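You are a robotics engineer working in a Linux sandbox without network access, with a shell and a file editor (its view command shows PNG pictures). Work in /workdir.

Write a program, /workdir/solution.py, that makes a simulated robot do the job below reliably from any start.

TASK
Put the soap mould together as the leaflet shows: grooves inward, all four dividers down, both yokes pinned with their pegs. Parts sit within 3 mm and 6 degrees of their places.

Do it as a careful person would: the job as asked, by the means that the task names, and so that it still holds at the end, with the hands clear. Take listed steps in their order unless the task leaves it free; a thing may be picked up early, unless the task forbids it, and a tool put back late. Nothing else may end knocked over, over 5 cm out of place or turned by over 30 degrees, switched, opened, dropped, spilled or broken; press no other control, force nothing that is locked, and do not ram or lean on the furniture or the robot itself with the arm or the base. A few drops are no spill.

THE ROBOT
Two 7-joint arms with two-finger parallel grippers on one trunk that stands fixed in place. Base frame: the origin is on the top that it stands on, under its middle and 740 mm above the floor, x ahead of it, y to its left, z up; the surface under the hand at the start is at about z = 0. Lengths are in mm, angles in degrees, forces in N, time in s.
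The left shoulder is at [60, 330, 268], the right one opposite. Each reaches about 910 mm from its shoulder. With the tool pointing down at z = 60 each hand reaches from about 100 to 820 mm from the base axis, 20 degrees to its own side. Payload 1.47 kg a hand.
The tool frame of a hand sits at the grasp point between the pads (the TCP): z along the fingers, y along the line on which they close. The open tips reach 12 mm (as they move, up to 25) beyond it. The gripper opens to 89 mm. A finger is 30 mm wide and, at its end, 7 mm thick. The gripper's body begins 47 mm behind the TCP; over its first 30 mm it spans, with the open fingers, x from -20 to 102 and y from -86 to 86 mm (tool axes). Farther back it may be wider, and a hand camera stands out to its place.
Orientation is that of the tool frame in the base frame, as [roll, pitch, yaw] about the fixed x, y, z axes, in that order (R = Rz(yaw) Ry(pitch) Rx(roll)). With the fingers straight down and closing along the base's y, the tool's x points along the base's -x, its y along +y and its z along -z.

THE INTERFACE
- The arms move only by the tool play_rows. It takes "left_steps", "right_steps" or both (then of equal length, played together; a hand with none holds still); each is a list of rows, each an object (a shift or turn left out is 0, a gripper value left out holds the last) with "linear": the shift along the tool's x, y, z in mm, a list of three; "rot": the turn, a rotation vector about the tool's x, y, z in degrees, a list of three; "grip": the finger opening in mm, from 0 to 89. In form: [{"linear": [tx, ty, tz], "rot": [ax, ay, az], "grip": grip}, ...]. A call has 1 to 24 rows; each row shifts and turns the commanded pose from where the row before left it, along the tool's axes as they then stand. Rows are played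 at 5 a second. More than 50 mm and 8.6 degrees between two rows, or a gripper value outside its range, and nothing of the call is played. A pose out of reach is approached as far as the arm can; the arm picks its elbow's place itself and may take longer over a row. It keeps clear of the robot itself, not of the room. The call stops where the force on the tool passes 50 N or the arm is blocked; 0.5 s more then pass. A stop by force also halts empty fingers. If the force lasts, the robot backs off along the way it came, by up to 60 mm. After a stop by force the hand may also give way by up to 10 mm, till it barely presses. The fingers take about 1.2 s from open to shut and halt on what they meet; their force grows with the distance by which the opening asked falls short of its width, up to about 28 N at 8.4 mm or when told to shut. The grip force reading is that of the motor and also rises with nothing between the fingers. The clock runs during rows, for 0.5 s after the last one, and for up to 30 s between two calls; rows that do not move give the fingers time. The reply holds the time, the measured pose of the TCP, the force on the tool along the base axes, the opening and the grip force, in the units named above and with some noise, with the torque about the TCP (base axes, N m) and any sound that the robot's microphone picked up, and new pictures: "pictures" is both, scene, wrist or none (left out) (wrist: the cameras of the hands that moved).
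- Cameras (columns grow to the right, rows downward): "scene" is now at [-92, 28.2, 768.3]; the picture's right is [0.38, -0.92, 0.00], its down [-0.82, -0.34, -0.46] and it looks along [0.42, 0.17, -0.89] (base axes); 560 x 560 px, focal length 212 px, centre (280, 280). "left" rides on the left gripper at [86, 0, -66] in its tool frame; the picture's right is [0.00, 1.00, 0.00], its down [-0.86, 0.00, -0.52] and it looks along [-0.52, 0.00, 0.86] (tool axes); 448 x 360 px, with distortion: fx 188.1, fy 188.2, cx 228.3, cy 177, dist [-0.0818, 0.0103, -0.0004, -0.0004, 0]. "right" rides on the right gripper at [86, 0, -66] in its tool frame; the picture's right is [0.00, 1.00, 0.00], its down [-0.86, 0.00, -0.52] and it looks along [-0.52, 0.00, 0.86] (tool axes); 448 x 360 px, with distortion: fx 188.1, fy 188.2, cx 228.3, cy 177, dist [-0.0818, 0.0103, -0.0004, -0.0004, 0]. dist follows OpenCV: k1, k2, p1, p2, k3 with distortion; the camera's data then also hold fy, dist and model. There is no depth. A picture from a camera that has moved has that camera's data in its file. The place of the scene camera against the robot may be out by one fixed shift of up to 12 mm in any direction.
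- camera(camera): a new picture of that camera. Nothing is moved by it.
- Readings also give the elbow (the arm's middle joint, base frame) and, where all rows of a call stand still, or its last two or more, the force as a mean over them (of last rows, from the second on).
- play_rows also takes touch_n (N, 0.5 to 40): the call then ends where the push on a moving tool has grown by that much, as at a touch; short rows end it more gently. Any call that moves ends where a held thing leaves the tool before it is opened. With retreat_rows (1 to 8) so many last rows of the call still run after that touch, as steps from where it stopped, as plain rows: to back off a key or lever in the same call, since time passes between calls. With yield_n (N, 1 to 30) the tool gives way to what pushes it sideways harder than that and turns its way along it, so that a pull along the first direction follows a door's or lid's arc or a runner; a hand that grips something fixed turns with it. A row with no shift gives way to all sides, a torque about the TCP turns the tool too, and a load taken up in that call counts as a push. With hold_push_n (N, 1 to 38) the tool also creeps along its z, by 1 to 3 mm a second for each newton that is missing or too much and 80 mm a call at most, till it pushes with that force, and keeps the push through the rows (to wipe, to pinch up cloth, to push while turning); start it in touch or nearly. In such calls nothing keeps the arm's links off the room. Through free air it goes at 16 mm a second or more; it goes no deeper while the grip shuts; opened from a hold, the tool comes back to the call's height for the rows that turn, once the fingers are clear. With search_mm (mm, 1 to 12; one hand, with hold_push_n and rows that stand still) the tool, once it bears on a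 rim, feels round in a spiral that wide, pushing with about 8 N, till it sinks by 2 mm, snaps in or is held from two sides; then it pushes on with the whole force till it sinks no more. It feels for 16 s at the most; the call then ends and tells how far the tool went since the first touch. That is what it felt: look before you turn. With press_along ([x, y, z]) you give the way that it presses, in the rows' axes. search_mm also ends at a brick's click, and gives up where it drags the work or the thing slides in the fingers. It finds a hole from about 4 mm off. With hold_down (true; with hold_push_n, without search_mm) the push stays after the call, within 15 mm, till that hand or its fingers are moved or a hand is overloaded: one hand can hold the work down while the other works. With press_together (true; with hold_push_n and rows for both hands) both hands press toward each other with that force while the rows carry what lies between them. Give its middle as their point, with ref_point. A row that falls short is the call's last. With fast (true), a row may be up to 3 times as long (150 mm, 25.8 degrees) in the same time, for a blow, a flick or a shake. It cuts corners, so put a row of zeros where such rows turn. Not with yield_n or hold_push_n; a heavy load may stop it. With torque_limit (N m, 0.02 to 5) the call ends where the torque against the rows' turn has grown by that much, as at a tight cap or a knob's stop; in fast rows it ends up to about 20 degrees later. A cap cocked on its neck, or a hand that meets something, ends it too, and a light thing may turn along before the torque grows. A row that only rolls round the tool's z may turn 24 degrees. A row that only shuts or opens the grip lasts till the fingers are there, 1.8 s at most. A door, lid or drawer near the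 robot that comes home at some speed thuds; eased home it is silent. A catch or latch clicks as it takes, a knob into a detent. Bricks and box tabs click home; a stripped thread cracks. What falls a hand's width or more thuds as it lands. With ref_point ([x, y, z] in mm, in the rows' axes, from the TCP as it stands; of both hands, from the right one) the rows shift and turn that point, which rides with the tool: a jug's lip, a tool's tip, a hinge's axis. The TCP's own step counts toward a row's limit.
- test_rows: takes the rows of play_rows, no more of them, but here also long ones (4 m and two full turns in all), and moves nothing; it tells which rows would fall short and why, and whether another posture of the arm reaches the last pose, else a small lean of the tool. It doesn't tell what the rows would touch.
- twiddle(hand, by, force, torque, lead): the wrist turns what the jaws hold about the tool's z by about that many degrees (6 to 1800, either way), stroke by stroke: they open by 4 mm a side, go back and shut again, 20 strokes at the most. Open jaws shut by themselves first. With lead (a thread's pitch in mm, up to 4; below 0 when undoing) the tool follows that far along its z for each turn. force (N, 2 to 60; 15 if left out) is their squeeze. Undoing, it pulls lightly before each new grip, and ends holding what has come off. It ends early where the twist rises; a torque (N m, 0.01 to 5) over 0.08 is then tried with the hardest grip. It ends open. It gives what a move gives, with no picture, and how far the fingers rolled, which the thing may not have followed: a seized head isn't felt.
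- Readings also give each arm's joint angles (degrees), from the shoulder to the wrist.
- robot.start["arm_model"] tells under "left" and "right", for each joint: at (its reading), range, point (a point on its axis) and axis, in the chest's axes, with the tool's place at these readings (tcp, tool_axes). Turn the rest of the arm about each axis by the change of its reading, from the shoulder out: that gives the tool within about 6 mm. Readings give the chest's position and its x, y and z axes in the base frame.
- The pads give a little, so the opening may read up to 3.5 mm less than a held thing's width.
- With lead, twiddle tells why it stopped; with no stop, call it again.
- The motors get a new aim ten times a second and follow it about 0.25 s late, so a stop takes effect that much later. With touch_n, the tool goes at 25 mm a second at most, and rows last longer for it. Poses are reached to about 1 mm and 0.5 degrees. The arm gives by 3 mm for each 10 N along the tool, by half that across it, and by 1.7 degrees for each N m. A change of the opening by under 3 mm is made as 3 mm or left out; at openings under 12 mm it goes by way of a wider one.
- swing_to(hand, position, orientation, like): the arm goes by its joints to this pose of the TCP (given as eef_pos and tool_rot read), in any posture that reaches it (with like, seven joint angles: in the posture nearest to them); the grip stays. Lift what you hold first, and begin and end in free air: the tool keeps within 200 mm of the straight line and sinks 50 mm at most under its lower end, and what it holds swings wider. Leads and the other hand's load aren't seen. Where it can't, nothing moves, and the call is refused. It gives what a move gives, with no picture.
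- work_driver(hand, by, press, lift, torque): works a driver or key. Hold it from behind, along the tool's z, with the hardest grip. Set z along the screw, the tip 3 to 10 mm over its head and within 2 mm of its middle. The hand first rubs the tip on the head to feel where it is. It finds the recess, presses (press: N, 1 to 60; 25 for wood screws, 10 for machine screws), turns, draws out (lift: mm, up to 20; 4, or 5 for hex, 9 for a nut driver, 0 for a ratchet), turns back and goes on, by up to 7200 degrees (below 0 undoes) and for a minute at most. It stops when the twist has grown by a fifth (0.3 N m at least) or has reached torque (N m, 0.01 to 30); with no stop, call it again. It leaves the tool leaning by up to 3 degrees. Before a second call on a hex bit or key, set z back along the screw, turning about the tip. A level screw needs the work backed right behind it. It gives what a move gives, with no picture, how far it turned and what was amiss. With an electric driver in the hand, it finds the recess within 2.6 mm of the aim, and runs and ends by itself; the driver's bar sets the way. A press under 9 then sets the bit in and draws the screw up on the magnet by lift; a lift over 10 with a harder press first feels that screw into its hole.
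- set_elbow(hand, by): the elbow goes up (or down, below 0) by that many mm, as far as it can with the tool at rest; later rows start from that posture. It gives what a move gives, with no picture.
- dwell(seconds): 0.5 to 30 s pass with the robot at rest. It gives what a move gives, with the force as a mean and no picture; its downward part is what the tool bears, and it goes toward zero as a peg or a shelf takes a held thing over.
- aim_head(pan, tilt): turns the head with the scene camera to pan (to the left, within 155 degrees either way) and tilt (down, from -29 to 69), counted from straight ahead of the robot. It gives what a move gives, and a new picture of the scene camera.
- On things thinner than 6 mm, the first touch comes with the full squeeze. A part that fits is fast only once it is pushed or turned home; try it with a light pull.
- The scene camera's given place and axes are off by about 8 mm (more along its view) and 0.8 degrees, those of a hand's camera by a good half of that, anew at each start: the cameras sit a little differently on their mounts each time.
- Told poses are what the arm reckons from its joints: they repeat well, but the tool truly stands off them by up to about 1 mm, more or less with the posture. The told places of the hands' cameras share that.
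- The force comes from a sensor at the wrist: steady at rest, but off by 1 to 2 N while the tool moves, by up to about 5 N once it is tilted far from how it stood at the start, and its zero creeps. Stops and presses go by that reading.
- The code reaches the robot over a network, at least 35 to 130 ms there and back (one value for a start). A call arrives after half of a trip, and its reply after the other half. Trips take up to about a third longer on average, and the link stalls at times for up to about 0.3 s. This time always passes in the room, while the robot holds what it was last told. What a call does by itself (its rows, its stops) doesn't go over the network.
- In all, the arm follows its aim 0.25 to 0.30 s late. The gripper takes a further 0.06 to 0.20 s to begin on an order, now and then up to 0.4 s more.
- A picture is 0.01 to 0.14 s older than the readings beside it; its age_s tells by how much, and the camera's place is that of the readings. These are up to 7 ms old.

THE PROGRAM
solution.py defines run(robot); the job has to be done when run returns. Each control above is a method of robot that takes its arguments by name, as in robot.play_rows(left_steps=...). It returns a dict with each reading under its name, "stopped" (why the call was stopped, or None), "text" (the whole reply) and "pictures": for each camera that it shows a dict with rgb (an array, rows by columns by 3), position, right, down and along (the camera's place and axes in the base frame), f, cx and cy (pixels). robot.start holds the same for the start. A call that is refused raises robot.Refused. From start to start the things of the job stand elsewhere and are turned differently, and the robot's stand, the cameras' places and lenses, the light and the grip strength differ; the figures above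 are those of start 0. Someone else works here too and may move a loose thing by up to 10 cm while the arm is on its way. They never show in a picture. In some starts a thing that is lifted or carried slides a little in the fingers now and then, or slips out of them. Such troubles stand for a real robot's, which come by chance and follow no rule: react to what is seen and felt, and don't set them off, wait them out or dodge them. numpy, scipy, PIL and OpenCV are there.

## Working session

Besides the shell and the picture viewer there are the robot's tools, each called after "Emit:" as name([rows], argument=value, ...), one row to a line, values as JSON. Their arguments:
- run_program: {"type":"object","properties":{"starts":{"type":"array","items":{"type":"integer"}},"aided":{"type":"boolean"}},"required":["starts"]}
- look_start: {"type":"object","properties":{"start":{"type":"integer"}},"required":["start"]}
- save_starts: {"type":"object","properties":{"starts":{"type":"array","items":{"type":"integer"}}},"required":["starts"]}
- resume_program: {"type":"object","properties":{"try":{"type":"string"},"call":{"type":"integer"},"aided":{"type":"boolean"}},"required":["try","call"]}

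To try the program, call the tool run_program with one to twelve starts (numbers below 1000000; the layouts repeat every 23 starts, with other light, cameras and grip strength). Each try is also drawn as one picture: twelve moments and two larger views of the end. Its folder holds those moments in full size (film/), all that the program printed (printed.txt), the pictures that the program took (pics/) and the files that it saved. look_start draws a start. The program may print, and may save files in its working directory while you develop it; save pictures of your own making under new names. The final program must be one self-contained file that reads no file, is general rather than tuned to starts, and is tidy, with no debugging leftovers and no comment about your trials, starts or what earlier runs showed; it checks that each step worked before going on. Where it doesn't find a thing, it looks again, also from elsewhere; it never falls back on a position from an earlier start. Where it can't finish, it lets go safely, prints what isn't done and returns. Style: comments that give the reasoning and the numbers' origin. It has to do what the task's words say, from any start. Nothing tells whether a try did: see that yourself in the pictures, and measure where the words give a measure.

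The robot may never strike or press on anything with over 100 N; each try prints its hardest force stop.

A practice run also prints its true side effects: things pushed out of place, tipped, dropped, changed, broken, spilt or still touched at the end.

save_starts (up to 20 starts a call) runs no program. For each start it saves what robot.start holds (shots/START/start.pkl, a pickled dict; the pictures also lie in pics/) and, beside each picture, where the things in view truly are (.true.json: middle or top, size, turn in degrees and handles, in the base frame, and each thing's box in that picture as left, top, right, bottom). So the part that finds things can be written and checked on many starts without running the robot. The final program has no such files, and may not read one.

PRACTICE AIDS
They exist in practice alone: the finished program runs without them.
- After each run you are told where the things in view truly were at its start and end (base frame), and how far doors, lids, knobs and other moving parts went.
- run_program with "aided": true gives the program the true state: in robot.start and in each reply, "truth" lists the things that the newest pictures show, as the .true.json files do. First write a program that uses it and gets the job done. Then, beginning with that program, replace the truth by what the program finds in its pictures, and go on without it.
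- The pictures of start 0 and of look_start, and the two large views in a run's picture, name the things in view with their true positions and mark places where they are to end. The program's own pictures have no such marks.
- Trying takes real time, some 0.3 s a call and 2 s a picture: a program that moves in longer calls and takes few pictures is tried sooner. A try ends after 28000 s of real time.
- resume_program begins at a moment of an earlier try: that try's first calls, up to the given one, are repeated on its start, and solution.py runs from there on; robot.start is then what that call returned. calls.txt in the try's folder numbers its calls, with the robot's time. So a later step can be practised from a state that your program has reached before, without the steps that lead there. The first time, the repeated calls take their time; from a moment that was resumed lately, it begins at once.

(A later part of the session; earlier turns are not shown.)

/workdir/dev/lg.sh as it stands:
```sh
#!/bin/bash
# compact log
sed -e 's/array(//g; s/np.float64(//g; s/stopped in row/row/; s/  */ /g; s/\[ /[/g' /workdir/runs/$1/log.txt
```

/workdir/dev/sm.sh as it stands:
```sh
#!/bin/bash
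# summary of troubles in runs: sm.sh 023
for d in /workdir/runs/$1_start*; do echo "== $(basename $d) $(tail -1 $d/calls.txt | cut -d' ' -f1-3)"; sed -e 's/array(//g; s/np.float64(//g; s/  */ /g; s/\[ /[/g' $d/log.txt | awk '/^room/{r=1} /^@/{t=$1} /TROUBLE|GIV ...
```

```bash
cd /workdir; dev/sm.sh 023 | head -150
```

```text
== 023_start0 365 621.6 s
== 023_start1 509 927.4 s
@107.5 TROUBLE the grooved side did not go down
@180.7  in 4 [-1.1 0.5 0.9] [2.34 1.05 4.35 0.12 0.7 -0.03]
@180.7 TROUBLE the grooved side did not go down
@203.7 TROUBLE the grooved side did not go down
@226.6 put [0.28 0.62 0.4 -0.1 0.46 0.16] [0.4 0.8 0.7]
@267.1 TROUBLE the grooved side did not go down
@291.8 TROUBLE the grooved side did not go down
@315.1 put [0.76 -0.18 -0.47 -0.13 0.39 -0.11] [-0.3 0.2 0.5]
@352.8 TROUBLE the mould does not show where it was
@356.6 find mould base 0.67 [229.93 -118.7 -0. ] 3.80 [0. -0. 1.] 4
@441.0 TROUBLE the mould does not show where it was
@445.1 find mould base 0.68 [234.49 -119.65 -0.11] 3.66 [0. -0. 1.] 4
@474.6  push [-0.5 0.9 0.8] 6.97
@527.7 TROUBLE the mould does not show where it was
@532.4 find mould base 0.66 [234.02 -119.86 0.22] 3.46 [0. -0. 1.] 4
@678.2 TROUBLE the divider has slipped out of the fingers
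@693.4 find divider 0.46 [500.76 -266.64 2.83] 86.51 [0.01 0.37 0.93] 4
@693.4 find divider 0.50 [500.61 -266.68 2.84] 86.45 [0.01 0.37 0.93] 6
@726.3 TROUBLE the divider does not show where it was
@745.9 find divider 0.41 [536.28 -71.33 1.83] -87.65 [-0. 0.05 1. ] 4
@745.9 find divider 0.49 [543.94 -274.57 2.29] 92.71 [0.01 0.34 0.94] 6
@785.7 TROUBLE the divider does not stand as it did
@806.0 TROUBLE the divider does not show where it was
@815.0 find divider 0.34 [639. -306.1 2.27] -169.13 [0.01 0.34 0.94] 4
@815.0 find divider 0.56 [593.99 -273.01 4.99] 101.37 [0.02 0.48 0.88] 6
@923.1 GIVE UP no arm can get at the divider
== 023_start10 377 658.6 s
@109.4  in 4 [1. 0.9 2.3] [-2.32 -1.57 4.67 0.21 -0.58 -0.12]
@109.4 TROUBLE the grooved side did not go down
== 023_start11 392 674.4 s
@227.9 feel None [0.1 -0.23 -4.98 -0.02 -0.01 0.07] 1.93
@248.7 put [0.88 -0.56 0.07 -0.01 0.02 -0.1 ] [0. 0.5 0.7]
== 023_start13 373 657.5 s
@209.8  in 0 [-0.5 -0.1 -0.7] [-0.65 -0.3 1.86 0.05 -0.17 -0.23]
== 023_start16 607 1098.0 s
@62.9 TROUBLE the grooved side does not stand as it did
@163.1  in 4 [0.1 -0.8 -0.1] [-1.95 1.05 5.66 -0.34 -1.35 0.21]
@163.1 TROUBLE the grooved side did not go down
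@229.2  push [-4.1 -0.7 9.8] 0.47
@274.9  push [-0.5 -0.7 0.7] 4.38
@323.2 TROUBLE the mould does not show where it was
@328.9 find mould base 0.47 [296.05 277.82 0.83] -20.06 [0. -0. 1.] 4
@328.9 find mould base 0.46 [296. 277.83 1.22] -20.04 [0. -0. 1.] 6
@367.8  push [0.2 0.5 0.4] 10.87
@367.8 TROUBLE the divider did not go down
@408.8 TROUBLE the mould does not show where it was
@413.7 find mould base 0.49 [296.71 277.87 1.58] -19.90 [0. -0. 1.] 4
@413.7 find mould base 0.48 [296.53 277.67 1.99] -19.78 [-0. -0. 1.] 6
@455.2  push [0.2 0.7 0.5] 11.39
@455.2 TROUBLE the divider did not go down
@495.2 put [0.64 0.34 2.33 0.11 0.07 0.04] [0.3 0.5 0.5]
@539.2 TROUBLE the mould does not show where it was
@544.6 find mould base 0.55 [297.69 276.03 2.17] -20.01 [-0. -0. 1.] 4
@544.6 find mould base 0.54 [297.43 275.97 2.48] -19.88 [-0. -0. 1.] 6
@731.7  push [-1.7 3.8 11.2] 1.83
@821.8  push [-0.7 1.9 8.7] 0.64
@867.3 TROUBLE the mould does not show where it was
@870.9 find mould base 0.57 [297.9 277.02 1.81] -19.67 [-0. -0.01 1. ] 4
@870.9 find mould base 0.58 [297.79 276.83 1.55] -19.62 [-0. -0.01 1. ] 6
@963.6 TROUBLE the mould does not show where it was
@967.5 find mould base 0.72 [297.36 277.08 1.48] -19.61 [-0. -0.01 1. ] 4
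@988.7  push [-0.8 0.3 0.7] 3.89
@1022.7 find peg 0.82 [198.41 316.61 66.08] 61.63 [-0.02 0. 1. ] 4
@1054.6  in 0 [-0.5 0.7 -1.1] [0.44 1.83 4.08 0.27 -0.18 -0.12]
@1054.6 TROUBLE the peg did not go down
== 023_start18 358 613.0 s
== 023_start19 1135 1965.2 s
@228.3 feel None [-0.23 0.17 -4.72 0.16 0.11 0.11] 1.93
@253.8 REFUSED left [58.8 -52.6 -0.5 161.5 25.5 87.3 -123.9] [47.3 0.4 0. 119.15 -19.94 83.83 143.6 ] it found no way there; nothi
@253.8 put [0.4 0.44 0.91 0.01 -0.09 -0.05] [-0.8 0.5 0.3]
@316.0 TROUBLE the end block has slipped out of the fingers
@318.6 find end block 0.73 [368.64 116.44 0.25] 178.47 [-0. -0. 1.] 4
@376.3  in 0 [-0.9 0. -1.1] [0.45 0.28 2.82 0.11 -0.03 0.05]
@376.3 TROUBLE the end block did not go down
@391.4  push [-1. -0.1 -0.1] 9.79
@432.6 TROUBLE the mould does not show where it was
@436.5 find mould base 0.46 [178.4 -98.43 0.25] 104.92 [0. -0. 1.] 4
@436.5 find mould base 0.45 [178.43 -98.41 0.14] 104.91 [0. -0. 1.] 6
@476.8 TROUBLE the mould does not show where it was
@493.4 find mould base 0.46 [178.35 -98.45 -0.05] 104.97 [0. -0. 1.] 4
@493.4 find mould base 0.49 [176.29 -98.51 0.01] -75.28 [0. 0. 1.] 6
@533.9  push [-1.3 0.2 0.5] 11.35
@533.9 TROUBLE the divider did not go down
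@571.1 TROUBLE the mould does not show where it was
@578.3 find mould base 0.54 [180.59 -98.41 0.38] -74.56 [-0. 0. 1.] 4
@578.3 find mould base 0.53 [180.57 -98.45 0.6 ] -74.57 [-0. 0. 1.] 6
@678.3 TROUBLE the mould does not show where it was
@686.0 find mould base 0.51 [185.02 -98.13 0.61] -75.39 [-0. 0. 1.] 4
@686.0 find mould base 0.50 [184.97 -98.09 0.85] -75.43 [-0. 0. 1.] 6
@785.2 TROUBLE the mould does not show where it was
@791.9 find mould base 0.47 [187.36 -97.5 0.92] -75.50 [-0. 0. 1.] 4
@791.9 find mould base 0.46 [187.45 -97.51 1.05] -75.46 [-0. 0. 1.] 6
@850.0 find divider 0.46 [537.94 360.54 7.68] 91.42 [-0.19 -0.04 0.98] 4
@850.0 find divider 0.40 [536.45 364.53 7.68] 88.00 [-0.19 -0.04 0.98] 6
@850.0 find divider 0.69 [635.62 285.87 1.01] -7.11 [0.03 1. 0.02] 10
@976.7 TROUBLE the mould does not show where it was
@980.8 find mould base 0.55 [186.71 -96.57 0.98] -75.46 [-0. 0. 1.] 4
@980.8 find mould base 0.52 [186.66 -96.58 1.04] -75.46 [-0. 0. 1.] 6
@1017.1  push [-4.2 -1.3 1.9] 2.81
@1054.3 take divider stopped in row 2 (left hand): the force on the tool changed by as much as was asked; the commanded pose now l
@1054.3 TROUBLE the fingers did not get hold of the divider
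@1073.1 find divider 0.94 [635.34 285.86 1.21] -7.34 [0.03 1. 0.02] 4
@1097.3 take divider stopped in row 2 (left hand): the force on the tool changed by as much as was asked; the commanded pose now l
@1097.3 TROUBLE the fingers did not get hold of the divider
@1107.9 find divider 0.92 [635.24 286.01 1.36] -7.22 [0.03 1. 0.02] 4
@1132.6 take divider stopped in row 2 (left hand): the force on the tool changed by as much as was asked; the commanded pose now l
@1132.6 TROUBLE the fingers did not get hold of the divider
@1143.0 find divider 0.91 [634.99 285.85 1.52] -6.97 [0.03 1. 0.02] 4
@1167.3 take divider stopped in row 3 (left hand): the force on the tool changed by as much as was asked; the commanded pose now l
@1167.3 TROUBLE the fingers did not get hold of the divider
@1178.0 find divider 0.90 [635.23 285.65 1.63] -7.26 [0.03 1. 0.02] 4
@1203.1 take divider stopped in row 2 (left hand): the force on the tool changed by as much as was asked; the commanded pose now l
@1203.1 TROUBLE the fingers did not get hold of the divider
@1213.1 find divider 0.90 [635.48 285.65 1.73] -7.44 [0.03 1. 0.02] 4
@1237.2 take divider stopped in row 2 (left hand): the force on the tool changed by as much as was asked; the commanded pose now l
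@1237.2 TROUBLE the fingers did not get hold of the divider
@1247.0 find divider 0.87 [635.26 285.64 1.85] -7.30 [0.03 1. 0.02] 4
@1271.1 take divider stopped in row 2 (left hand): the force on the tool changed by as much as was asked; the commanded pose now l
@1271.1 TROUBLE the fingers did not get hold of the divider
@1280.8 find divider 0.90 [635.19 285.77 1.91] -7.28 [0.03 1. 0.02] 4
@1304.9 take divider stopped in row 2 (left hand): the force on the tool changed by as much as was asked; the commanded pose now l
@1304.9 TROUBLE the fingers did not get hold of the divider
@1314.9 find divider 0.91 [635.19 285.49 1.99] -7.17 [0.03 1. 0.02] 4
@1338.9 take divider stopped in row 2 (left hand): the force on the tool changed by as much as was asked; the commanded pose now l
@1338.9 TROUBLE the fingers did not get hold of the divider
@1350.4 find divider 0.90 [635.2 285.56 2.08] -7.32 [0.03 1. 0.02] 4
@1375.1 take divider stopped in row 2 (left hand): the force on the tool changed by as much as was asked; the commanded pose now l
@1375.1 TROUBLE the fingers did not get hold of the divider
@1385.1 find divider 0.90 [635.51 285.86 2.08] -7.54 [0.03 1. 0.02] 4
@1410.5 take divider stopped in row 2 (left hand): the force on the tool changed by as much as was asked; the commanded pose now l
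@1410.5 TROUBLE the fingers did not get hold of the divider
@1420.5 find divider 0.91 [635.41 285.9 2.18] -7.67 [0.03 1. 0.02] 4
@1444.8 take divider stopped in row 2 (left hand): the force on the tool changed by as much as was asked; the commanded pose now l
@1444.8 TROUBLE the fingers did not get hold of the divider
@1455.2 find divider 0.89 [635.51 285.64 2.27] -7.81 [0.02 1. 0.02] 4
@1479.3 take divider stopped in row 2 (left hand): the force on the tool changed by as much as was asked; the commanded pose now l
@1479.3 TROUBLE the fingers did not get hold of the divider
@1489.7 find divider 0.90 [635.3 285.69 2.28] -7.38 [0.02 1. 0.02] 4
@1514.7 take divider stopped in row 2 (left hand): the force on the tool changed by as much as was asked; the commanded pose now l
@1514.7 TROUBLE the fingers did not get hold of the divider
@1525.1 find divider 0.90 [635.32 285.61 2.34] -7.61 [0.02 1. 0.02] 4
@1549.6 take divider stopped in row 2 (left hand): the force on the tool changed by as much as was asked; the commanded pose now l
@1549.6 TROUBLE the fingers did not get hold of the divider
@1559.9 find divider 0.87 [635.21 285.4 2.33] -7.32 [0.02 1. 0.02] 4
@1586.0 TROUBLE the left arm was stopped on its way: stopped in row 7 (left hand): the force on the tool passed its limit at 54 N 
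@1591.6 TROUBLE the left arm was stopped on its way: it fell short of its aim
@1597.1 TROUBLE the left arm was stopped on its way: it fell short of its aim
@1600.0 TROUBLE the left arm was stopped on its way: it fell short of its aim
```

View /workdir/start0/pics/000_scene.png

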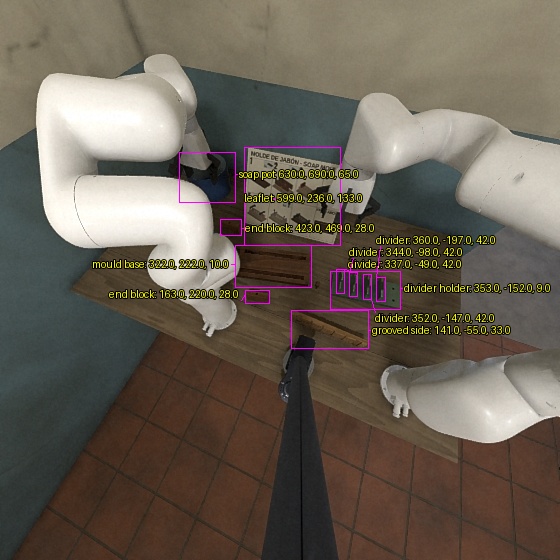

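```bash
cd /workdir; for s in 0 1 7 9 10 11 13 16 18 19 20 22; do echo "== $s"; dev/lg.sh 023_start$s | awk '/^plan end/{exit} /^room/{r=1} r{print}' | grep -v '^ k0' | grep -v '^@' | cut -c1-150; done
```

```text
== 0
room [-74. -510.] [766. 936.] [[1.39, 1.75, 2.85, 0.12, 0.08, 0.02]), [5.55, -7.49, -2.35, -0.26, -0.02, 0.29])]
plan grooved side 0.64 ('left', 'take', [241.61, 544.53, 64.92]), [-0., 0., -1.]), 92.27187361208983)) 1s
check grooved side 0.87 [-0.01 -0.37 0.06 -0. 0. -0.06]
grip 16.00 [-0.3 0.4 0.3] [0.11 -0.3 -0.18 -0.11 -0.01 -0.01]
plan grooved side 0.26 ('left', 'insert', [365.67, 233.18, 75.96]), [-0., 0., -1.]), -76.64124408881997)) 0s
 regard 0.65 [-0.26 -0.11 -0.17 0.11 -0.03 0.17]
 base 0.83 [-0.46 -0.25 0.04]
 regard 0.71 [-0.23 -0.14 0.16 0.15 -0.03 0.24]
 base 0.52 [0.13 0.03 -0.07]
 down False [-0.3 0. -0.5] -0.20
 placed grooved side 0.93 [0.02 45.4 11.03] [0.08 0.01 -0.03]
plan grooved side 5.07 ('right', 'take', [139.89, -55.34, 64.82]), [-0., -0., -1.]), 87.88885639613363)) 1s
check grooved side 0.89 [0.8 -1. -0.03 -0. -0. 0.05]
grip 16.00 [0.3 -0.5 -0.2] [-0.08 0.17 0.04 0.02 -0.03 0.06]
plan grooved side 0.40 ('right', 'insert', [276.97, 211.02, 76.15]), [0., 0., -1.]), -76.71890364152813)) 0s
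 regard 0.66 [0.25 0.22 -0.19 0.05 -0.22 0.04]
 base 0.84 [0.6 -0.84 0. ]
 regard 0.76 [-0.06 0.29 0.35 0.07 -0.14 0.15]
 base 0.62 [0.31 0.15 -0.01]
 down False [0.4 0. -1.4] -0.29
 placed grooved side 0.94 [-0.28 -45.63 11.01] [-0.01 0.02 0.17]
== 1
room [-80. -756.] [760. 684.] [[4.43, -0.23, -3.72, -0.35, -0.18, -0.32]), [5.56, -0.86, 10.86, -0.45, 0.05, -0.25])]
plan grooved side 1.08 ('left', 'take', [281.47, 299.64, 64.65]), [0., 0., -1.]), 79.44248660649929)) 0s
check grooved side 0.90 [0.05 -0.05 -0.01 -0. 0. -0.09]
grip 16.10 [0.4 0.1 0. ] [-0.22 -0.18 0.21 0.05 -0.1 -0.05]
plan grooved side 0.10 ('left', 'insert', [226.48, -72.35, 75.44]), [0., 0., -1.]), 4.359050230241067)) 0s
 regard 0.60 [-0.49 0.07 -6.17 0.02 -0.14 -0. ]
 base 0.72 [-0.43 0.44 -0.06]
 regard 0.67 [-0.54 -0.04 -6.34 -0.11 -0.17 -0.04]
 base 0.55 [-0.06 -0.13 0.08]
 down False [0.3 0.4 0.7] 4.20
TROUBLE the grooved side did not go down
plan grooved side 2.19 ('left', 'insert', [232.62, -162.38, 81.83]), [0., -0., -1.]), -175.62731530145248)) 0s
 regard 0.62 [-0.19 0.35 -9.61 -0.04 -0.08 -0.2 ]
 base 0.88 [1.56 0.16 -0.06]
 regard 0.62 [-0.22 0.35 -9.37 -0.09 -0.04 -0.25]
 base 0.60 [-0.13 -0.25 0.04]
 down False [0.1 0.2 0. ] 1.13
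 placed grooved side 0.86 [0.28 -45.57 11.06] [0.1 0. 0.07]
plan grooved side 2.68 ('right', 'take', [246.69, -410.71, 67.79]), [-0. , 0.26, -0.97]), -89.98497149924054)) 0s
check grooved side 0.93 [-0.09 0.31 0.01 0.01 0. 0.02]
grip 16.10 [0.1 0.6 0.7] [0.3 0.42 0.56 -0.13 0.08 -0.11]
plan grooved side 0.22 ('right', 'insert', [229.2 , -71.95, 79.03]), [-0.26, -0.02, -0.97]), 4.355551873484821)) 0s
 regard 0.73 [-0.53 -0.31 -0.09 -0.22 0.05 0.08]
 base 0.62 [-1.04 -3.69 -1.09]
 regard 0.71 [-0.49 -0.32 -0.01 -0.22 0.06 0.09]
 base 0.28 [0.04 0.18 0.3 ]
 in 4 [-1.1 0.5 0.9] [2.34 1.05 4.35 0.12 0.7 -0.03]
TROUBLE the grooved side did not go down
plan grooved side 7.24 ('right', 'insert', [229.7 , -75.04, 79.07]), [-0.26, -0.01, -0.97]), 3.4708872997251774)) 0s
 regard 0.36 [-0.1 -0.03 1.58 -0.03 -0.16 0.05]
 base 0.64 [0.78 -0.61 -0.68]
 regard 0.63 [-0.25 -0.05 1.78 0.16 -0.5 0.26]
 base 0.27 [0.35 0.5 0.02]
 down False [-0.3 1.3 0.7] 3.94
TROUBLE the grooved side did not go down
plan grooved side 23.11 ('right', 'put_down', [251.92, 81.38, 66.6 ]), [-0.23, -0.13, -0.96]), 29.701103646638845)) 1s
put [0.28 0.62 0.4 -0.1 0.46 0.16] [0.4 0.8 0.7]
plan grooved side 0.42 ('left', 'take', [250. , 80. , 64.84]), [0., 0., -1.]), -150.0)) 0s
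check grooved side 0.92 [-0.29 1.2 -0.06 0. 0. 0.07]
grip 16.10 [-0.1 -0.5 -0.1] [0.43 0.47 0.06 -0.02 0. -0.07]
plan grooved side 0.19 ('left', 'insert', [230.43, -74.2 , 75.68]), [0., -0., -1.]), -176.470565940087)) 0s
 regard 0.66 [0.47 0.05 -0.19 0.03 0.08 0.04]
 base 0.62 [0.7 -3.45 -1.2 ]
 regard 0.69 [0.44 -0.03 0.03 -0.01 0.1 -0.02]
 base 0.39 [0.99 -1.27 -0.85]
 down False [-0.4 0.9 0. ] 7.08
TROUBLE the grooved side did not go down
plan grooved side 7.20 ('left', 'insert', [231.68, -76.87, 75.76]), [0., -0., -1.]), -177.91054391636473)) 0s
 regard 0.68 [0.52 -0.01 0.74 0.05 0.09 0.07]
 base 0.63 [-0.95 1.3 0.97]
 regard 0.73 [0.5 -0.01 0.93 0.08 0.11 -0.02]
 base 0.35 [-0.38 1.15 0.65]
 down False [-0.1 0.6 0.7] 3.57
TROUBLE the grooved side did not go down
plan grooved side 23.27 ('left', 'put_down', [249.94, 80.08, 63.97]), [0., -0., -1.]), -149.9890300825024)) 1s
put [0.76 -0.18 -0.47 -0.13 0.39 -0.11] [-0.3 0.2 0.5]
plan grooved side 0.50 ('right', 'take', [250. , 80. , 64.84]), [0., 0., -1.]), -150.0)) 0s
check grooved side 0.94 [0.56 -0.9 -0.08 0.01 -0. -0.08]
grip 16.10 [-0.8 0.8 0.7] [-0.03 -0.13 0.41 -0.01 -0.21 0.08]
plan grooved side 0.32 ('right', 'insert', [228.99, -73.95, 76.16]), [0., -0., -1.]), -176.06024280814486)) 0s
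 regard 0.71 [0.11 0.03 0.12 0.07 -0.15 0.09]
 base 0.54 [0.79 -0.44 -0.14]
TROUBLE the mould does not show where it was
find mould base 0.67 [229.93 -118.7 -0. ] 3.80 [0. -0. 1.] 4
plan grooved side 7.60 ('right', 'insert', [226.78, -73.21, 76.1 ]), [0., -0., -1.]), -176.2867232234402)) 0s
 regard 0.71 [0.1 0.05 -5.05 -0.02 -0.15 0.09]
 base 0.56 [2.62 -0.86 0.14]
 regard 0.76 [0.04 0.13 -4.99 0.03 -0.09 0.08]
 base 0.41 [0.22 0.05 0.34]
 down False [-0.5 0.5 0.7] -0.66
 placed grooved side 0.93 [-1.01 45.54 10.86] [0.41 -0.04 0.01]
== 7
room [-74. -606.] [760. 834.] [[0.42, -5.28, -1.7 , -0.08, -0.02, -0.02]), [-0.34, 0.36, 1.14, -0.25, -0.21, -0.27])]
plan grooved side 0.99 ('left', 'take', [240.26, 467.96, 64.79]), [-0., 0., -1.]), -91.90130918584376)) 1s
check grooved side 0.84 [-0.57 -0.86 0.1 0. -0. 0.12]
grip 16.10 [-0.3 0.2 0.3] [0.3 -0.32 -0.34 -0.11 0.09 -0.02]
plan grooved side 0.12 ('left', 'insert', [291.11, 5.6 , 75.19]), [0., -0., -1.]), -17.224753255736097)) 0s
 regard 0.62 [-0.06 0.73 0.05 0.22 -0.07 -0.01]
 base 0.83 [0.17 -0.27 0.01]
 regard 0.72 [-0.09 0.72 0.15 0.31 -0.08 -0.09]
 base 0.51 [0.79 -0.2 -0.06]
 down False [-0.1 -0.4 -0.3] 0.45
 placed grooved side 0.92 [0.11 -45.75 11. ] [0.03 0. 0.07]
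plan grooved side 2.46 ('right', 'take', [234.29, -217.77, 67.93]), [-0. , -0.26, -0.97]), -90.19062172743267)) 0s
check grooved side 0.88 [-0.77 0.7 -0.03 0. -0. 0.08]
grip 16.10 [0.3 0.5 -0.3] [-0.51 -0.14 0.06 -0.21 0.01 -0.19]
plan grooved side 0.19 ('right', 'insert', [316.07, 92.58, 78.65]), [0.25, -0.08, -0.96]), -17.41886722188026)) 0s
 regard 0.52 [0.28 -0.07 -0.11 0.86 0.13 0.18]
 base 0.81 [-2.17 0.76 0.01]
 regard 0.68 [0.3 -0.49 -0.18 0.31 0.09 0.03]
 base 0.54 [0.03 -0.45 -0.02]
 down False [-0.8 0.2 0.6] 0.88
 placed grooved side 0.97 [0.09 45.37 11.09] [0.11 -0.01 0.01]
== 9
room [-74. -804.] [760. 636.] [[1.55, 1.04, 8.66, -0.54, 0. , 0.31]), [-1.26, 0.01, -14.31, -0.11, -0.23, 0.19])]
plan grooved side 0.28 ('right', 'take', [320.24, 195.24, 64.42]), [0., 0., -1.]), 78.61326344508704)) 0s
check grooved side 0.95 [-0.05 0. -0.01 -0. 0. 0.01]
grip 16.10 [0.2 0. 0.1] [-0.18 0.37 0.16 0.09 -0. -0.02]
plan grooved side 0.15 ('right', 'insert', [284.32, -69.44, 75.74]), [0., 0., -1.]), 26.23213979471868)) 0s
 regard 0.55 [0.17 -0.04 1.67 0.14 0.12 -0.47]
 base 0.88 [-0.48 0.4 -0.01]
 regard 0.72 [0.47 0.08 2.14 0.3 0.21 -0.41]
 base 0.58 [0.17 -0.31 -0.03]
 down False [1.5 0.2 0.7] 2.26
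 placed grooved side 0.94 [-0.27 45.79 11.02] [0.07 -0.01 0.1 ]
plan grooved side 3.33 ('right', 'take', [235.86, -437.46, 67.91]), [-0.01, 0.26, -0.97]), 91.75826902251593)) 0s
check grooved side 0.92 [0.16 1.41 -0.05 -0. -0. 0.04]
grip 16.10 [0. 0.3 0.5] [-0.52 -0.05 0.4 0.01 0.1 -0.07]
plan grooved side 0.70 ('right', 'insert', [322.81, -150.78, 79.06]), [0.23, 0.11, -0.97]), 26.19977847980786)) 0s
 regard 0.54 [-0.23 0.27 -0.76 0.05 -0.02 -0.42]
 base 0.82 [-0.65 0.25 0.14]
 regard 0.64 [-0.2 0.12 -0.98 -0.09 -0.03 -0.39]
 base 0.64 [0.52 -0.1 -0.13]
 down False [0.6 0.4 0.7] 3.45
TROUBLE the grooved side did not go down
plan grooved side 8.25 ('right', 'insert', [322.24, -149.99, 79.98]), [0.23, 0.11, -0.97]), 26.670694369083865)) 0s
 regard 0.56 [-0.11 0.18 -1.22 -0.03 -0.06 -0.43]
 base 0.81 [-2.02 0.52 -0.16]
 regard 0.66 [-0.11 0.09 -1.4 -0.13 -0.07 -0.38]
 base 0.64 [-0.06 0.02 -0.1 ]
 down False [0.5 0.2 0.9] 2.97
 push [-1.3 -0.4 2.7] 2.67
 placed grooved side 0.97 [-0.44 -45.57 11.03] [0.02 -0.01 -0.13]
== 10
room [-74. -804.] [766. 636.] [[0.62, 3.81, -3.55, 0.06, -0.51, -0.29]), [2.42, 2.18, -1.31, 0.31, -0.02, -0.25])]
plan grooved side 2.33 ('left', 'take', [235.81, 238.6 , 67.91]), [0. , 0.26, -0.97]), -90.0930886452659)) 1s
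check grooved side 0.95 [-0.38 -0.93 0.04 0.01 -0. 0.04]
grip 15.90 [0.2 -0.2 -0.1] [-0.14 0.1 0.4 0.13 -0.07 0.03]
plan grooved side 0.10 ('left', 'insert', [299.85, -102.07, 79.53]), [-0.23, -0.13, -0.97]), 29.498837979538433)) 0s
 regard 0.72 [0.39 0.24 0.11 0.22 -0.06 0.02]
 base 0.78 [-0.24 -1.06 0.1 ]
 regard 0.71 [0.33 0.2 0.16 0.2 -0.05 -0.02]
 base 0.57 [-0.17 0.06 -0.08]
 in 4 [1. 0.9 2.3] [-2.32 -1.57 4.67 0.21 -0.58 -0.12]
TROUBLE the grooved side did not go down
plan grooved side 0.15 ('left', 'insert', [251.62, -25.84, 79.37]), [0.23, 0.13, -0.97]), -150.35211645572778)) 0s
 regard 0.63 [0.13 0.14 -1.88 0.01 -0.13 0.07]
 base 0.90 [-0.41 -0.34 -0.12]
 regard 0.66 [0.12 0.26 -1.87 0.05 -0.12 0.1 ]
 base 0.62 [-0.19 -0.03 -0.03]
 down False [0.6 -0.4 1.5] -2.52
 placed grooved side 0.96 [0.25 -45.59 10.88] [-0.04 0.04 0.09]
plan grooved side 9.39 ('right', 'take', [201.17, -307.22, 69.14]), [-0.14, -0.48, -0.87]), 74.07509648574974)) 0s
check grooved side 0.85 [0.05 -0.19 -0.03 -0. -0. 0.04]
grip 15.90 [0.3 -0.3 0.3] [-0.16 -0.02 -0.19 0.04 -0.16 -0.22]
plan grooved side 0.28 ('right', 'insert', [334.41, -83.83, 80.23]), [-0.43, -0.25, -0.87]), 29.45230601180367)) 0s
 regard 0.32 [0.2 0.37 0.3 -0.36 -0.02 0.21]
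 base 0.80 [0.1 0.92 -0.07]
 regard 0.52 [1.04 0.22 -0.36 -0. 0.1 -0.21]
 base 0.53 [-0.02 -0.02 0.05]
 down False [0.2 0.1 -0.2] -0.69
 placed grooved side 0.89 [-0.09 46.08 10.95] [0.29 -0.05 0.01]
== 11
room [-74. -606.] [760. 834.] [[2.02, -1.56, 0.17, 0.14, 0.25, -0.22]), [1.84, 3.88, -3.39, -0.44, 0.3 , -0.02])]
plan grooved side 2.34 ('left', 'take', [221.93, 432.47, 67.76]), [-0.01, -0.26, -0.97]), 86.72411128877482)) 1s
check grooved side 0.90 [-0.37 -0.01 -0.02 0. 0. 0.06]
grip 16.00 [0.1 -0.2 0.3] [-0.46 0.07 0.34 -0.01 0.09 -0.11]
plan grooved side 0.11 ('left', 'insert', [391.01, 76.9 , 79.14]), [0.14, 0.22, -0.97]), -121.74052571609603)) 0s
 regard 0.69 [-0.12 -0.11 -0.2 -0.33 0.25 0.27]
 base 0.82 [-0.5 -1.21 -0.04]
 regard 0.74 [0.32 0.07 0.24 -0.08 0.24 0.4 ]
 base 0.57 [0.27 0.47 -0.03]
 down False [-0.3 0. 0.2] 0.19
 placed grooved side 0.96 [0.06 45.31 10.97] [0.1 0.03 -0.01]
plan grooved side 4.03 ('right', 'take', [132.22, -109.28, 64.72]), [-0., 0., -1.]), -81.6003473036629)) 0s
check grooved side 0.88 [0.67 1.33 -0.06 0. -0. -0.03]
grip 16.00 [0.1 0.1 0.3] [0.01 0.2 -0.01 0.06 0. 0.03]
plan grooved side 0.18 ('right', 'insert', [313.68, 124.18, 75.79]), [0., -0., -1.]), 57.93368847418637)) 0s
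 regard 0.66 [0.03 0.17 0.45 -0.21 0.07 0.26]
 base 0.89 [1.1 0.39 -0.14]
 regard 0.74 [0.02 0.09 0.4 -0.24 0.08 0.31]
 base 0.60 [0.08 0.28 0.05]
 down False [0.4 -0.5 2. ] 0.31
 placed grooved side 0.93 [0.05 -45.67 11.03] [0.11 -0.01 -0.03]
== 13
room [-74. -510.] [766. 936.] [[3.33, -1.5 , -11.88, 0.35, -0.27, 0.52]), [2.08, 1.23, -1.78, -0.12, -0.42, 0.22])]
plan grooved side 0.68 ('left', 'take', [251.15, 570.23, 64.71]), [-0., 0., -1.]), 91.26840127569999)) 0s
check grooved side 0.90 [0.01 -0.38 0.02 -0. 0. -0.08]
grip 15.90 [-0.6 -0.5 0.2] [0.14 0.13 0.28 0.02 -0.11 0.01]
plan grooved side 0.43 ('left', 'insert', [238.73, 127.77, 76.35]), [-0., 0., -1.]), 175.4662889247372)) 0s
 regard 0.69 [0.11 -0.16 0.49 0.71 0.1 -0.3 ]
 base 0.80 [0.13 0.62 0.05]
 regard 0.72 [0.2 -0.19 0.67 0.7 0.07 -0.29]
 base 0.54 [-0.23 0.24 0.02]
 down False [-0.8 0.3 1. ] 0.33
 placed grooved side 0.95 [0.17 -45.5 11.05] [-0.06 -0.01 0.06]
plan grooved side 7.56 ('right', 'take', [120.02, -119.5 , 64.88]), [-0., -0., -1.]), 88.3308503412156)) 1s
check grooved side 0.86 [0.13 -0.86 0.06 -0.01 -0. -0.02]
grip 15.90 [0. 0. -0.1] [0.24 -0.63 0.15 -0.06 -0.1 -0.12]
plan grooved side 0.34 ('right', 'insert', [284.29, 216.84, 76.24]), [0., 0., -1.]), 175.6213844586973)) 0s
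 regard 0.69 [-0.42 0.58 0.35 -0.03 -0.21 -0.27]
 base 0.83 [-1.65 -1.67 -0.04]
 regard 0.73 [-0.44 0.63 0.37 -0. -0.2 -0.21]
 base 0.61 [-0.11 0.28 0. ]
 down False [-0.7 -0.1 0.3] -0.28
 placed grooved side 0.96 [0.2 45.74 11.04] [-0.01 -0.03 0.04]
== 16
room [-80. -414.] [760. 1038.] [[-2.09, 1.14, 1.84, 0.63, -0.19, 0.22]), [2.46, -1.67, -2.94, -0.15, 0.24, -0.15])]
plan grooved side 0.79 ('left', 'take', [237.12, 699.28, 64.88]), [0., -0., -1.]), 83.69746631912155)) 2s
check grooved side 0.94 [-3.94 -35.65 0.09 0. 0.01 179.73]
TROUBLE the grooved side does not stand as it did
plan grooved side 0.81 ('left', 'take', [220.89, 5.52, 64.99]), [-0., -0., -1.]), -87.4144850386945)) 1s
check grooved side 0.87 [0.09 0.54 0.03 0.01 -0. -0.08]
grip 15.90 [0.5 -0.9 -0.3] [0.11 0.36 0.69 0.08 0. 0.2 ]
plan grooved side 0.60 ('left', 'insert', [310.63, 319.47, 76.74]), [-0., 0., -1.]), -19.724260058538015)) 0s
 regard 0.67 [-0.02 -0.14 0.34 0.37 0.1 0.1 ]
 base 0.81 [-0.31 0.03 -0.06]
 regard 0.73 [0.18 -0.14 0.6 0.38 0.12 0.16]
 base 0.52 [-0.05 -0.15 0. ]
 down False [0.2 -1.3 -0.5] 0.33
 placed grooved side 0.97 [-0.22 45.84 10.94] [0.06 -0. 0.04]
plan grooved side 1.16 ('left', 'take', [233.18, 663.64, 64.98]), [-0., -0., -1.]), -96.5770032335231)) 0s
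check grooved side 0.94 [-0.34 0.05 0.08 0.01 0. 0.09]
grip 15.90 [0.3 -1. -0.1] [0.36 0.18 0.26 -0.23 -0.08 -0.12]
plan grooved side 0.82 ('left', 'insert', [280.58, 234.25, 76.34]), [0., -0., -1.]), -19.911911837252553)) 0s
 regard 0.64 [-0.09 0.26 0.59 -0.22 -0.14 0.11]
 base 0.89 [0.27 0.14 -0.04]
 regard 0.72 [-0.14 0.13 0.56 -0.29 -0.11 0.1 ]
 base 0.64 [-0.05 -0.06 -0.01]
 in 4 [0.1 -0.8 -0.1] [-1.95 1.05 5.66 -0.34 -1.35 0.21]
TROUBLE the grooved side did not go down
plan grooved side 8.53 ('left', 'insert', [280.54, 235. , 75.75]), [0. , -0.01, -1. ]), -20.007239457474487)) 0s
 regard 0.53 [-0.35 0.39 -2.8 -0.13 -0.27 0.2 ]
 base 0.88 [0.01 -0.17 -0.05]
 regard 0.61 [-0.66 0.3 -2.13 -0.09 -0.33 0.15]
 base 0.64 [0.11 -0.18 -0.01]
 down False [-1. -0.5 0. ] 1.86
 placed grooved side 0.84 [0.05 -45.48 11.08] [-0.03 -0.01 0.02]
== 18
room [-80. -510.] [760. 936.] [[0.46, 0.29, -3.87, 0.37, -0.6 , 0.15]), [0.23, 2.07, -4.67, -0.04, -0.04, -0.01])]
plan grooved side 0.75 ('left', 'take', [250.42, 565.74, 64.96]), [0., 0., -1.]), 88.02290162060669)) 2s
check grooved side 0.92 [-0.08 -0.77 -0.01 -0. 0. -0.05]
grip 16.10 [-0.2 -0.4 0.3] [-0.24 -0.16 -0.12 0.09 0. 0.02]
plan grooved side 0.56 ('left', 'insert', [280.74, 203.47, 75.84]), [-0., -0., -1.]), -103.63384165101533)) 0s
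 regard 0.73 [-0.15 -0.07 -3.01 0.29 -0.02 0.07]
 base 0.76 [-0.45 -0.91 0.04]
 regard 0.74 [-0.28 -0.01 -3.29 0.36 -0.04 0.06]
 base 0.55 [0.2 0.16 0.01]
 down False [-0.2 -0.1 0.6] -0.18
 placed grooved side 0.97 [0.28 -45.54 11.03] [-0.16 -0.01 -0.04]
plan grooved side 8.80 ('left', 'take', [171.98, -118.18, 69.03]), [0.19, -0.46, -0.87]), -67.5242538487544)) 1s
check grooved side 0.88 [0.99 -0.03 -0.03 0.01 -0. 0.09]
grip 16.10 [-0.1 -0.1 0. ] [0.33 0.14 0.08 -0.1 0.16 0.24]
plan grooved side 0.81 ('left', 'insert', [191.06, 218.94, 80.23]), [0.12, 0.49, -0.87]), 76.31412408147922)) 0s
 regard 0.71 [0.18 -0.06 0.64 -0. 0.07 -0.18]
 base 0.80 [-0.07 0.24 -0.1 ]
 regard 0.71 [0.15 -0.08 0.76 0.08 0.08 -0.15]
 base 0.54 [0.11 -0.35 0.04]
 down False [0.3 0.1 0.2] 0.80
 placed grooved side 0.98 [0.22 45.69 11.03] [-0.15 -0.01 0.08]
== 19
room [-80. -804.] [760. 636.] [[-1.38, 3.11, -1.26, 0.06, 0.13, -0.47]), [3.31, 6.18, 12.28, 0.23, -0. , 0.24])]
plan grooved side 0.40 ('right', 'take', [296.67, 201.21, 64.92]), [0., -0., -1.]), 65.95944675735754)) 1s
check grooved side 0.93 [1.56 -0.27 0.1 -0.01 0.01 -0.03]
grip 16.00 [-0.3 0.5 0.4] [-0.18 -0.13 -0.25 0.12 0.17 0.07]
plan grooved side 0.32 ('right', 'insert', [213.64, -87.85, 76.08]), [0., -0., -1.]), -75.05970963387139)) 0s
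 regard 0.58 [-0.32 -0.02 -6.38 -0.2 0.14 0.16]
 base 0.83 [1.4 0.27 0.07]
 regard 0.72 [-0.05 0.08 -5.68 -0.13 0.11 0.27]
 base 0.53 [-0.05 -0.02 0. ]
 down False [-0.8 0.2 1.5] -0.35
 placed grooved side 0.93 [0.25 -45.73 10.93] [0.14 -0.02 -0.01]
plan grooved side 11.40 ('right', 'take', [180.22, -466.56, 68.25]), [0.08, 0.25, -0.97]), -108.54880880477279)) 0s
check grooved side 0.89 [0.7 0.38 -0.06 0.01 -0. 0.12]
grip 16.00 [0.1 0.4 0. ] [-0.44 0.23 0.34 -0.16 -0.04 0.01]
plan grooved side 7.30 ('right', 'insert', [118.61, -73.55, 79.7 ]), [0.07, -0.25, -0.97]), 104.85738817410564)) 0s
 regard 0.47 [-0.19 0.52 0.62 0.2 0.16 0.2 ]
 base 0.87 [-0.88 0.07 -0.01]
 regard 0.69 [-0.77 0.09 0.56 -0.17 -0.03 0.17]
 base 0.61 [0.45 0.02 0.19]
 down False [0. 0.5 -1.4] 0.45
 placed grooved side 0.95 [-0.08 45.8 11.04] [-0.08 0.03 -0.03]
== 20
room [-74. -708.] [766. 738.] [[3.56, 5.38, -2.75, -0.14, -0.06, 0.18]), [2.27, 1.8 , 1.22, 0.75, -0.05, 0.3 ])]
plan grooved side 3.00 ('left', 'take', [234.77, 369.95, 67.76]), [-0.02, -0.26, -0.97]), 86.33900162405254)) 1s
check grooved side 0.82 [0.22 -0.11 0.09 -0. 0. -0.03]
grip 16.00 [1.2 1.4 -0.4] [-0.02 -0.26 0.18 0. -0.01 -0.2 ]
plan grooved side 0.13 ('left', 'insert', [296.31, 28.02, 78.64]), [-0.12, -0.23, -0.97]), 63.286296462873686)) 0s
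 regard 0.60 [-0.51 -0.07 -2.81 0.13 0.02 0.02]
 base 0.77 [0.45 0.35 -0.08]
 regard 0.60 [-0.31 -0.16 -2.57 0.03 0.07 -0.02]
 base 0.51 [0.56 -0.71 0.01]
 down False [0.6 1.6 -0.9] 0.92
 placed grooved side 0.94 [-0.38 45.68 11.01] [-0.1 0. 0.01]
plan grooved side 4.83 ('right', 'take', [223.66, -401.32, 67.95]), [0.04, 0.26, -0.97]), 81.70674830313573)) 0s
check grooved side 0.90 [0.04 0.24 -0.02 0. -0. 0.08]
grip 16.00 [0.1 -0.5 0.2] [-0.26 -0.48 0.46 -0.02 -0.01 -0.2 ]
plan grooved side 0.24 ('right', 'insert', [359.11, -50.03, 79.01]), [0.12, 0.23, -0.97]), 62.96094068968792)) 0s
 regard 0.45 [-0.63 -0.22 -5.67 0.26 -0.3 0.25]
 base 0.88 [-0.67 -2.41 0.13]
 regard 0.64 [-0.43 -0.19 -4.41 0.23 -0.23 -0.05]
 base 0.60 [0.06 0.36 0.01]
 down False [0.2 -0.1 -0.5] 6.17
TROUBLE the grooved side did not go down
plan grooved side 6.66 ('right', 'insert', [358.58, -53.34, 83.15]), [0.12, 0.24, -0.96]), 63.00623498775194)) 0s
 regard 0.51 [-0.12 -0.25 -4.45 0.3 -0.12 0.14]
 base 0.89 [0.38 0.16 -0.04]
 regard 0.63 [-0.32 -0.15 -2. 0.2 -0.2 0.07]
 base 0.62 [-0.27 -0.24 0.05]
 down False [0.3 -0.3 -0.2] -0.74
 placed grooved side 0.97 [0.25 -45.78 11.01] [0.09 0. 0.2 ]
== 22
room [-86. -654.] [754. 786.] [[-0.61, 0.05, 6.81, 0.54, -0.05, 0.12]), [0.37, 1.63, -10.29, 0.3 , 0.21, -0.13])]
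plan grooved side 1.58 ('right', 'take', [266.48, -287.18, 65.26]), [0., 0., -1.]), 92.18875944184438)) 2s
check grooved side 0.87 [0.19 0.6 -0.01 -0. -0. -0.03]
grip 16.00 [-0.2 -0.1 -0.1] [-0.17 0.1 0.32 -0.09 0.1 0.04]
plan grooved side 0.11 ('right', 'insert', [227.5 , 50.27, 76.76]), [0., -0., -1.]), 85.00921802349575)) 0s
 regard 0.68 [-0.23 0.26 -0.23 -0.13 -0.12 0.03]
 base 0.83 [-0.56 0.57 0.04]
 regard 0.72 [-0.23 0.21 -0.44 -0.12 -0.13 0.02]
 base 0.55 [0.54 -0.37 0.03]
 down False [0. -0.5 0.5] -1.00
 placed grooved side 0.94 [0.05 45.59 10.96] [-0.01 -0. -0.07]
plan grooved side 22.67 ('left', 'take', [205.6 , 332.52, 69.39]), [-0.11, 0.49, -0.87]), -77.37003522056594)) 6s
check grooved side 0.88 [-1.79 3.83 0. 0.02 0.01 -0.05]
grip 16.00 [0. 1.1 -0.2] [0.13 0.02 0.58 -0.12 0.23 -0.03]
plan grooved side 8.03 ('left', 'insert', [130.57, -24.94, 81.16]), [0.04, 0.5 , -0.87]), -94.93222625861394)) 0s
 regard 0.52 [-0.02 -0.1 0.57 0.24 -0.09 0.15]
 base 0.79 [-0.87 1.53 -0.12]
 regard 0.74 [-0.3 -0.13 0.73 0.11 0.05 0.2 ]
 base 0.63 [0.31 0.54 0.05]
 down False [0.3 2.3 1.1] 0.45
 placed grooved side 0.94 [-0.59 -45.73 11.07] [-0.06 -0.01 -0.17]
```

```bash
cd /workdir; ls dev/src_v1; grep -n "def way_in" -A32 dev/src_v1/*.py | cut -d- -f3- | head -60; grep -n "def insert" -A70 dev/src_v1/60_job.py | cut -d- -f2- | head -130
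```

```text
10_geometry.py
15_consts.py
20_shapes.py
30_fit.py
35_find.py
40_arm.py
50_bench.py
60_job.py
70_debug.py
dev/src_v1/60_job.py:52:def way_in(shape, end, face):
    """A part's way into the mould, as poses about its seat, with one lower corner leading.

    A pocket has less play than the arm has scatter. So a side's corner dips in well clear of the
    walls and is drawn against the long one and then the short one, which nudges the loose base into
    line. Block and divider enter one groove and lean on that side a little till the other end is in.
    """
    # The corner's way in from the end wall, in from the long wall and down from the rim; pitch; roll.
    if shape is SIDE:
        stages = [(3, 1.2, -3, 3, 7), (3, 1.2, 2.5, 3, 7), (3, -1.1, 2.7, 3, 7), (3, -0.4, 7, 3, 0),
                  (-2, -0.2, 7, 3, 0), (-1.9, -0.2, 7.5, 1, 0), (-1.7, -0.2, 7.5, 0, 0)]
    elif shape in (END, DIVIDER):
        stages = [(2, 0, -4, 6, 0), (2, 0, 4, 6, 0), (-2, 0, 4.5, 6, 0), (-2, 0, 6, 0, 0), (0, 0, 9, 0, 0)]
    else:
        stages = [(0, 0, -4, 0, 0), (0, 0, 6, 0, 0)]
    corner = shape.bounds[1] * (end, face, 0)
    return [pose(corner + (-end * x, -face * y, ENTRY[shape] - depth)) @ spin(y=end * pitch)
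            @ spin(x=-face * roll) @ shift(*-corner) for x, y, depth, pitch, roll in stages]


def apart(shape, A, B):
    """How far a part's ends lie apart between two poses of it."""
    points = corners(shape.bounds) * ((0, 0, 1) if shape is PEG else 1)
    return norm(apply(A, points) - apply(B, points)).max()


class Job(Bench):
    def __init__(self, robot):
        super().__init__(robot)
        self.base = Body(BASE, shift(-999), ON_TABLE)
        self.left = {shape: list(places) for shape, places in STEPS}

    def loose(self, shape):
222:    def insert(self, arm, place, twin):
        part = arm.load
        shape, entry = part.shape, ENTRY[part.shape]
        seat = lambda: self.base.T @ self.seat(shape, place) @ twin
        over = lambda height, T=np.eye(4): shift(z=height) @ seat() @ T @ inv(part.in_hand)
        # From higher up the whole base shows, which a side held right over it hides.
        self.travel(arm, over(100), [over(0)])
        view = self.sight(arm, ON_TABLE)
        arm.move(view.as_told(over(entry + 12)), 15)
        view = self.sight(arm, JUST_SEEN)
        # The end nearer the fingers leads; the part leans to where the hand has most room.
        along = inv(part.in_hand)[0, 3]
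        ways = [[view.as_told(over(0, T)) for T in way_in(shape, end, face)]
                for end in (1, -1) for face in (1, -1) if end * along > -10]
        way = min(ways, key=lambda w: self.strain(arm, w[1], WIDTH[shape], above=5))
        arm.move(way[0], 3)
        stopped = arm.follow(way[1:], 1, 1, touch_n=10 if shape is SIDE else 5)
        down = lambda height: shift(z=view.as_told(over(height))[2, 3] - arm.aim[2, 3]) @ arm.aim
        log('  in', stopped and stopped[:20], arm.force, offset(inv(seat()) @ arm.pose @ part.in_hand, inv(seat()) @ view.as_told(over(0)) @ part.in_hand))  #DBG
        if not stopped and entry > 20:
            stopped = arm.move(down(4), 3, touch_n=8)
        stopped = stopped or arm.move(down(-4), 1, touch_n=5)
        height = arm.pose[2, 3] - view.as_told(over(0))[2, 3]
        log('  down', stopped and stopped[:20], arm.force, height)  #DBG
        if height > 3:
            arm.lift(entry + 10 - height, 3)
            raise Trouble(f'the {shape.name} did not go down')
        arm.grip(WIDTH[shape] + 12)
        part.put(self.seat(shape, place) @ twin, IN_MOULD[shape], self.base)
        arm.load = None
        self.left[shape] = [p for p in self.left[shape] if p is not place]
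        arm.lift(50, 10)
        view = arm.look()
        self.base.put(self.base.T, ON_TABLE)
        track([view], self.base, family(self.base, self.resting), self.resting, [0])
        traces = fit([view], family(self.base, self.resting), self.resting, (3, 2, 2))
        log('  placed', agreement([e for e in traces if e.body is part]), part.T[:3, 3], offset(part.T, part.expected)[3:], keep(view, traces))  #DBG

    def assemble(self):
        if not restore(self):  #DBG
          self.survey()
        for shape, places in STEPS:
            for _ in range(len(places) + 4):
                if not self.left[shape]:
                    break
                save(self)  #DBG
                try:
                    choice = self.plan(shape)
                    if not choice:
                        return
                    part, arm, grasp, place, twin = choice
                    if not arm.load:
                        self.take(arm, part, grasp, self.base.T @ place @ twin @ grasp)
                    self.insert(arm, place, twin)
                except Trouble as trouble:
                    print(trouble)
                    log('TROUBLE', trouble)  #DBG
                    if any(a.load and a.opening < 2 for a in self.arms):
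                        save(self)  #DBG
                        xy = arm.pose[:2, 3]; arm.note(arm.robot.dwell(seconds=2)); arm.load = None; views = []  #DBG
                        log('SLIP at', arm.pose[:3, 3]); part.put(pose((*xy, 0)), ON_TABLE)  #DBG
                        for _ in range(4): views += self.look_at(xy, views, 240)  #DBG
                        m = search(Chart(views, self.room, xy, 200), part, self.resting); log('refound', m, part.T[:3, 3])  #DBG
                        if m < 0.55 or abs(part.T[2, 2] - 1) > .1: return  #DBG
            if self.left[shape]:
                return


def run(robot):
    try:  #DBG
        Job(robot).assemble()
```

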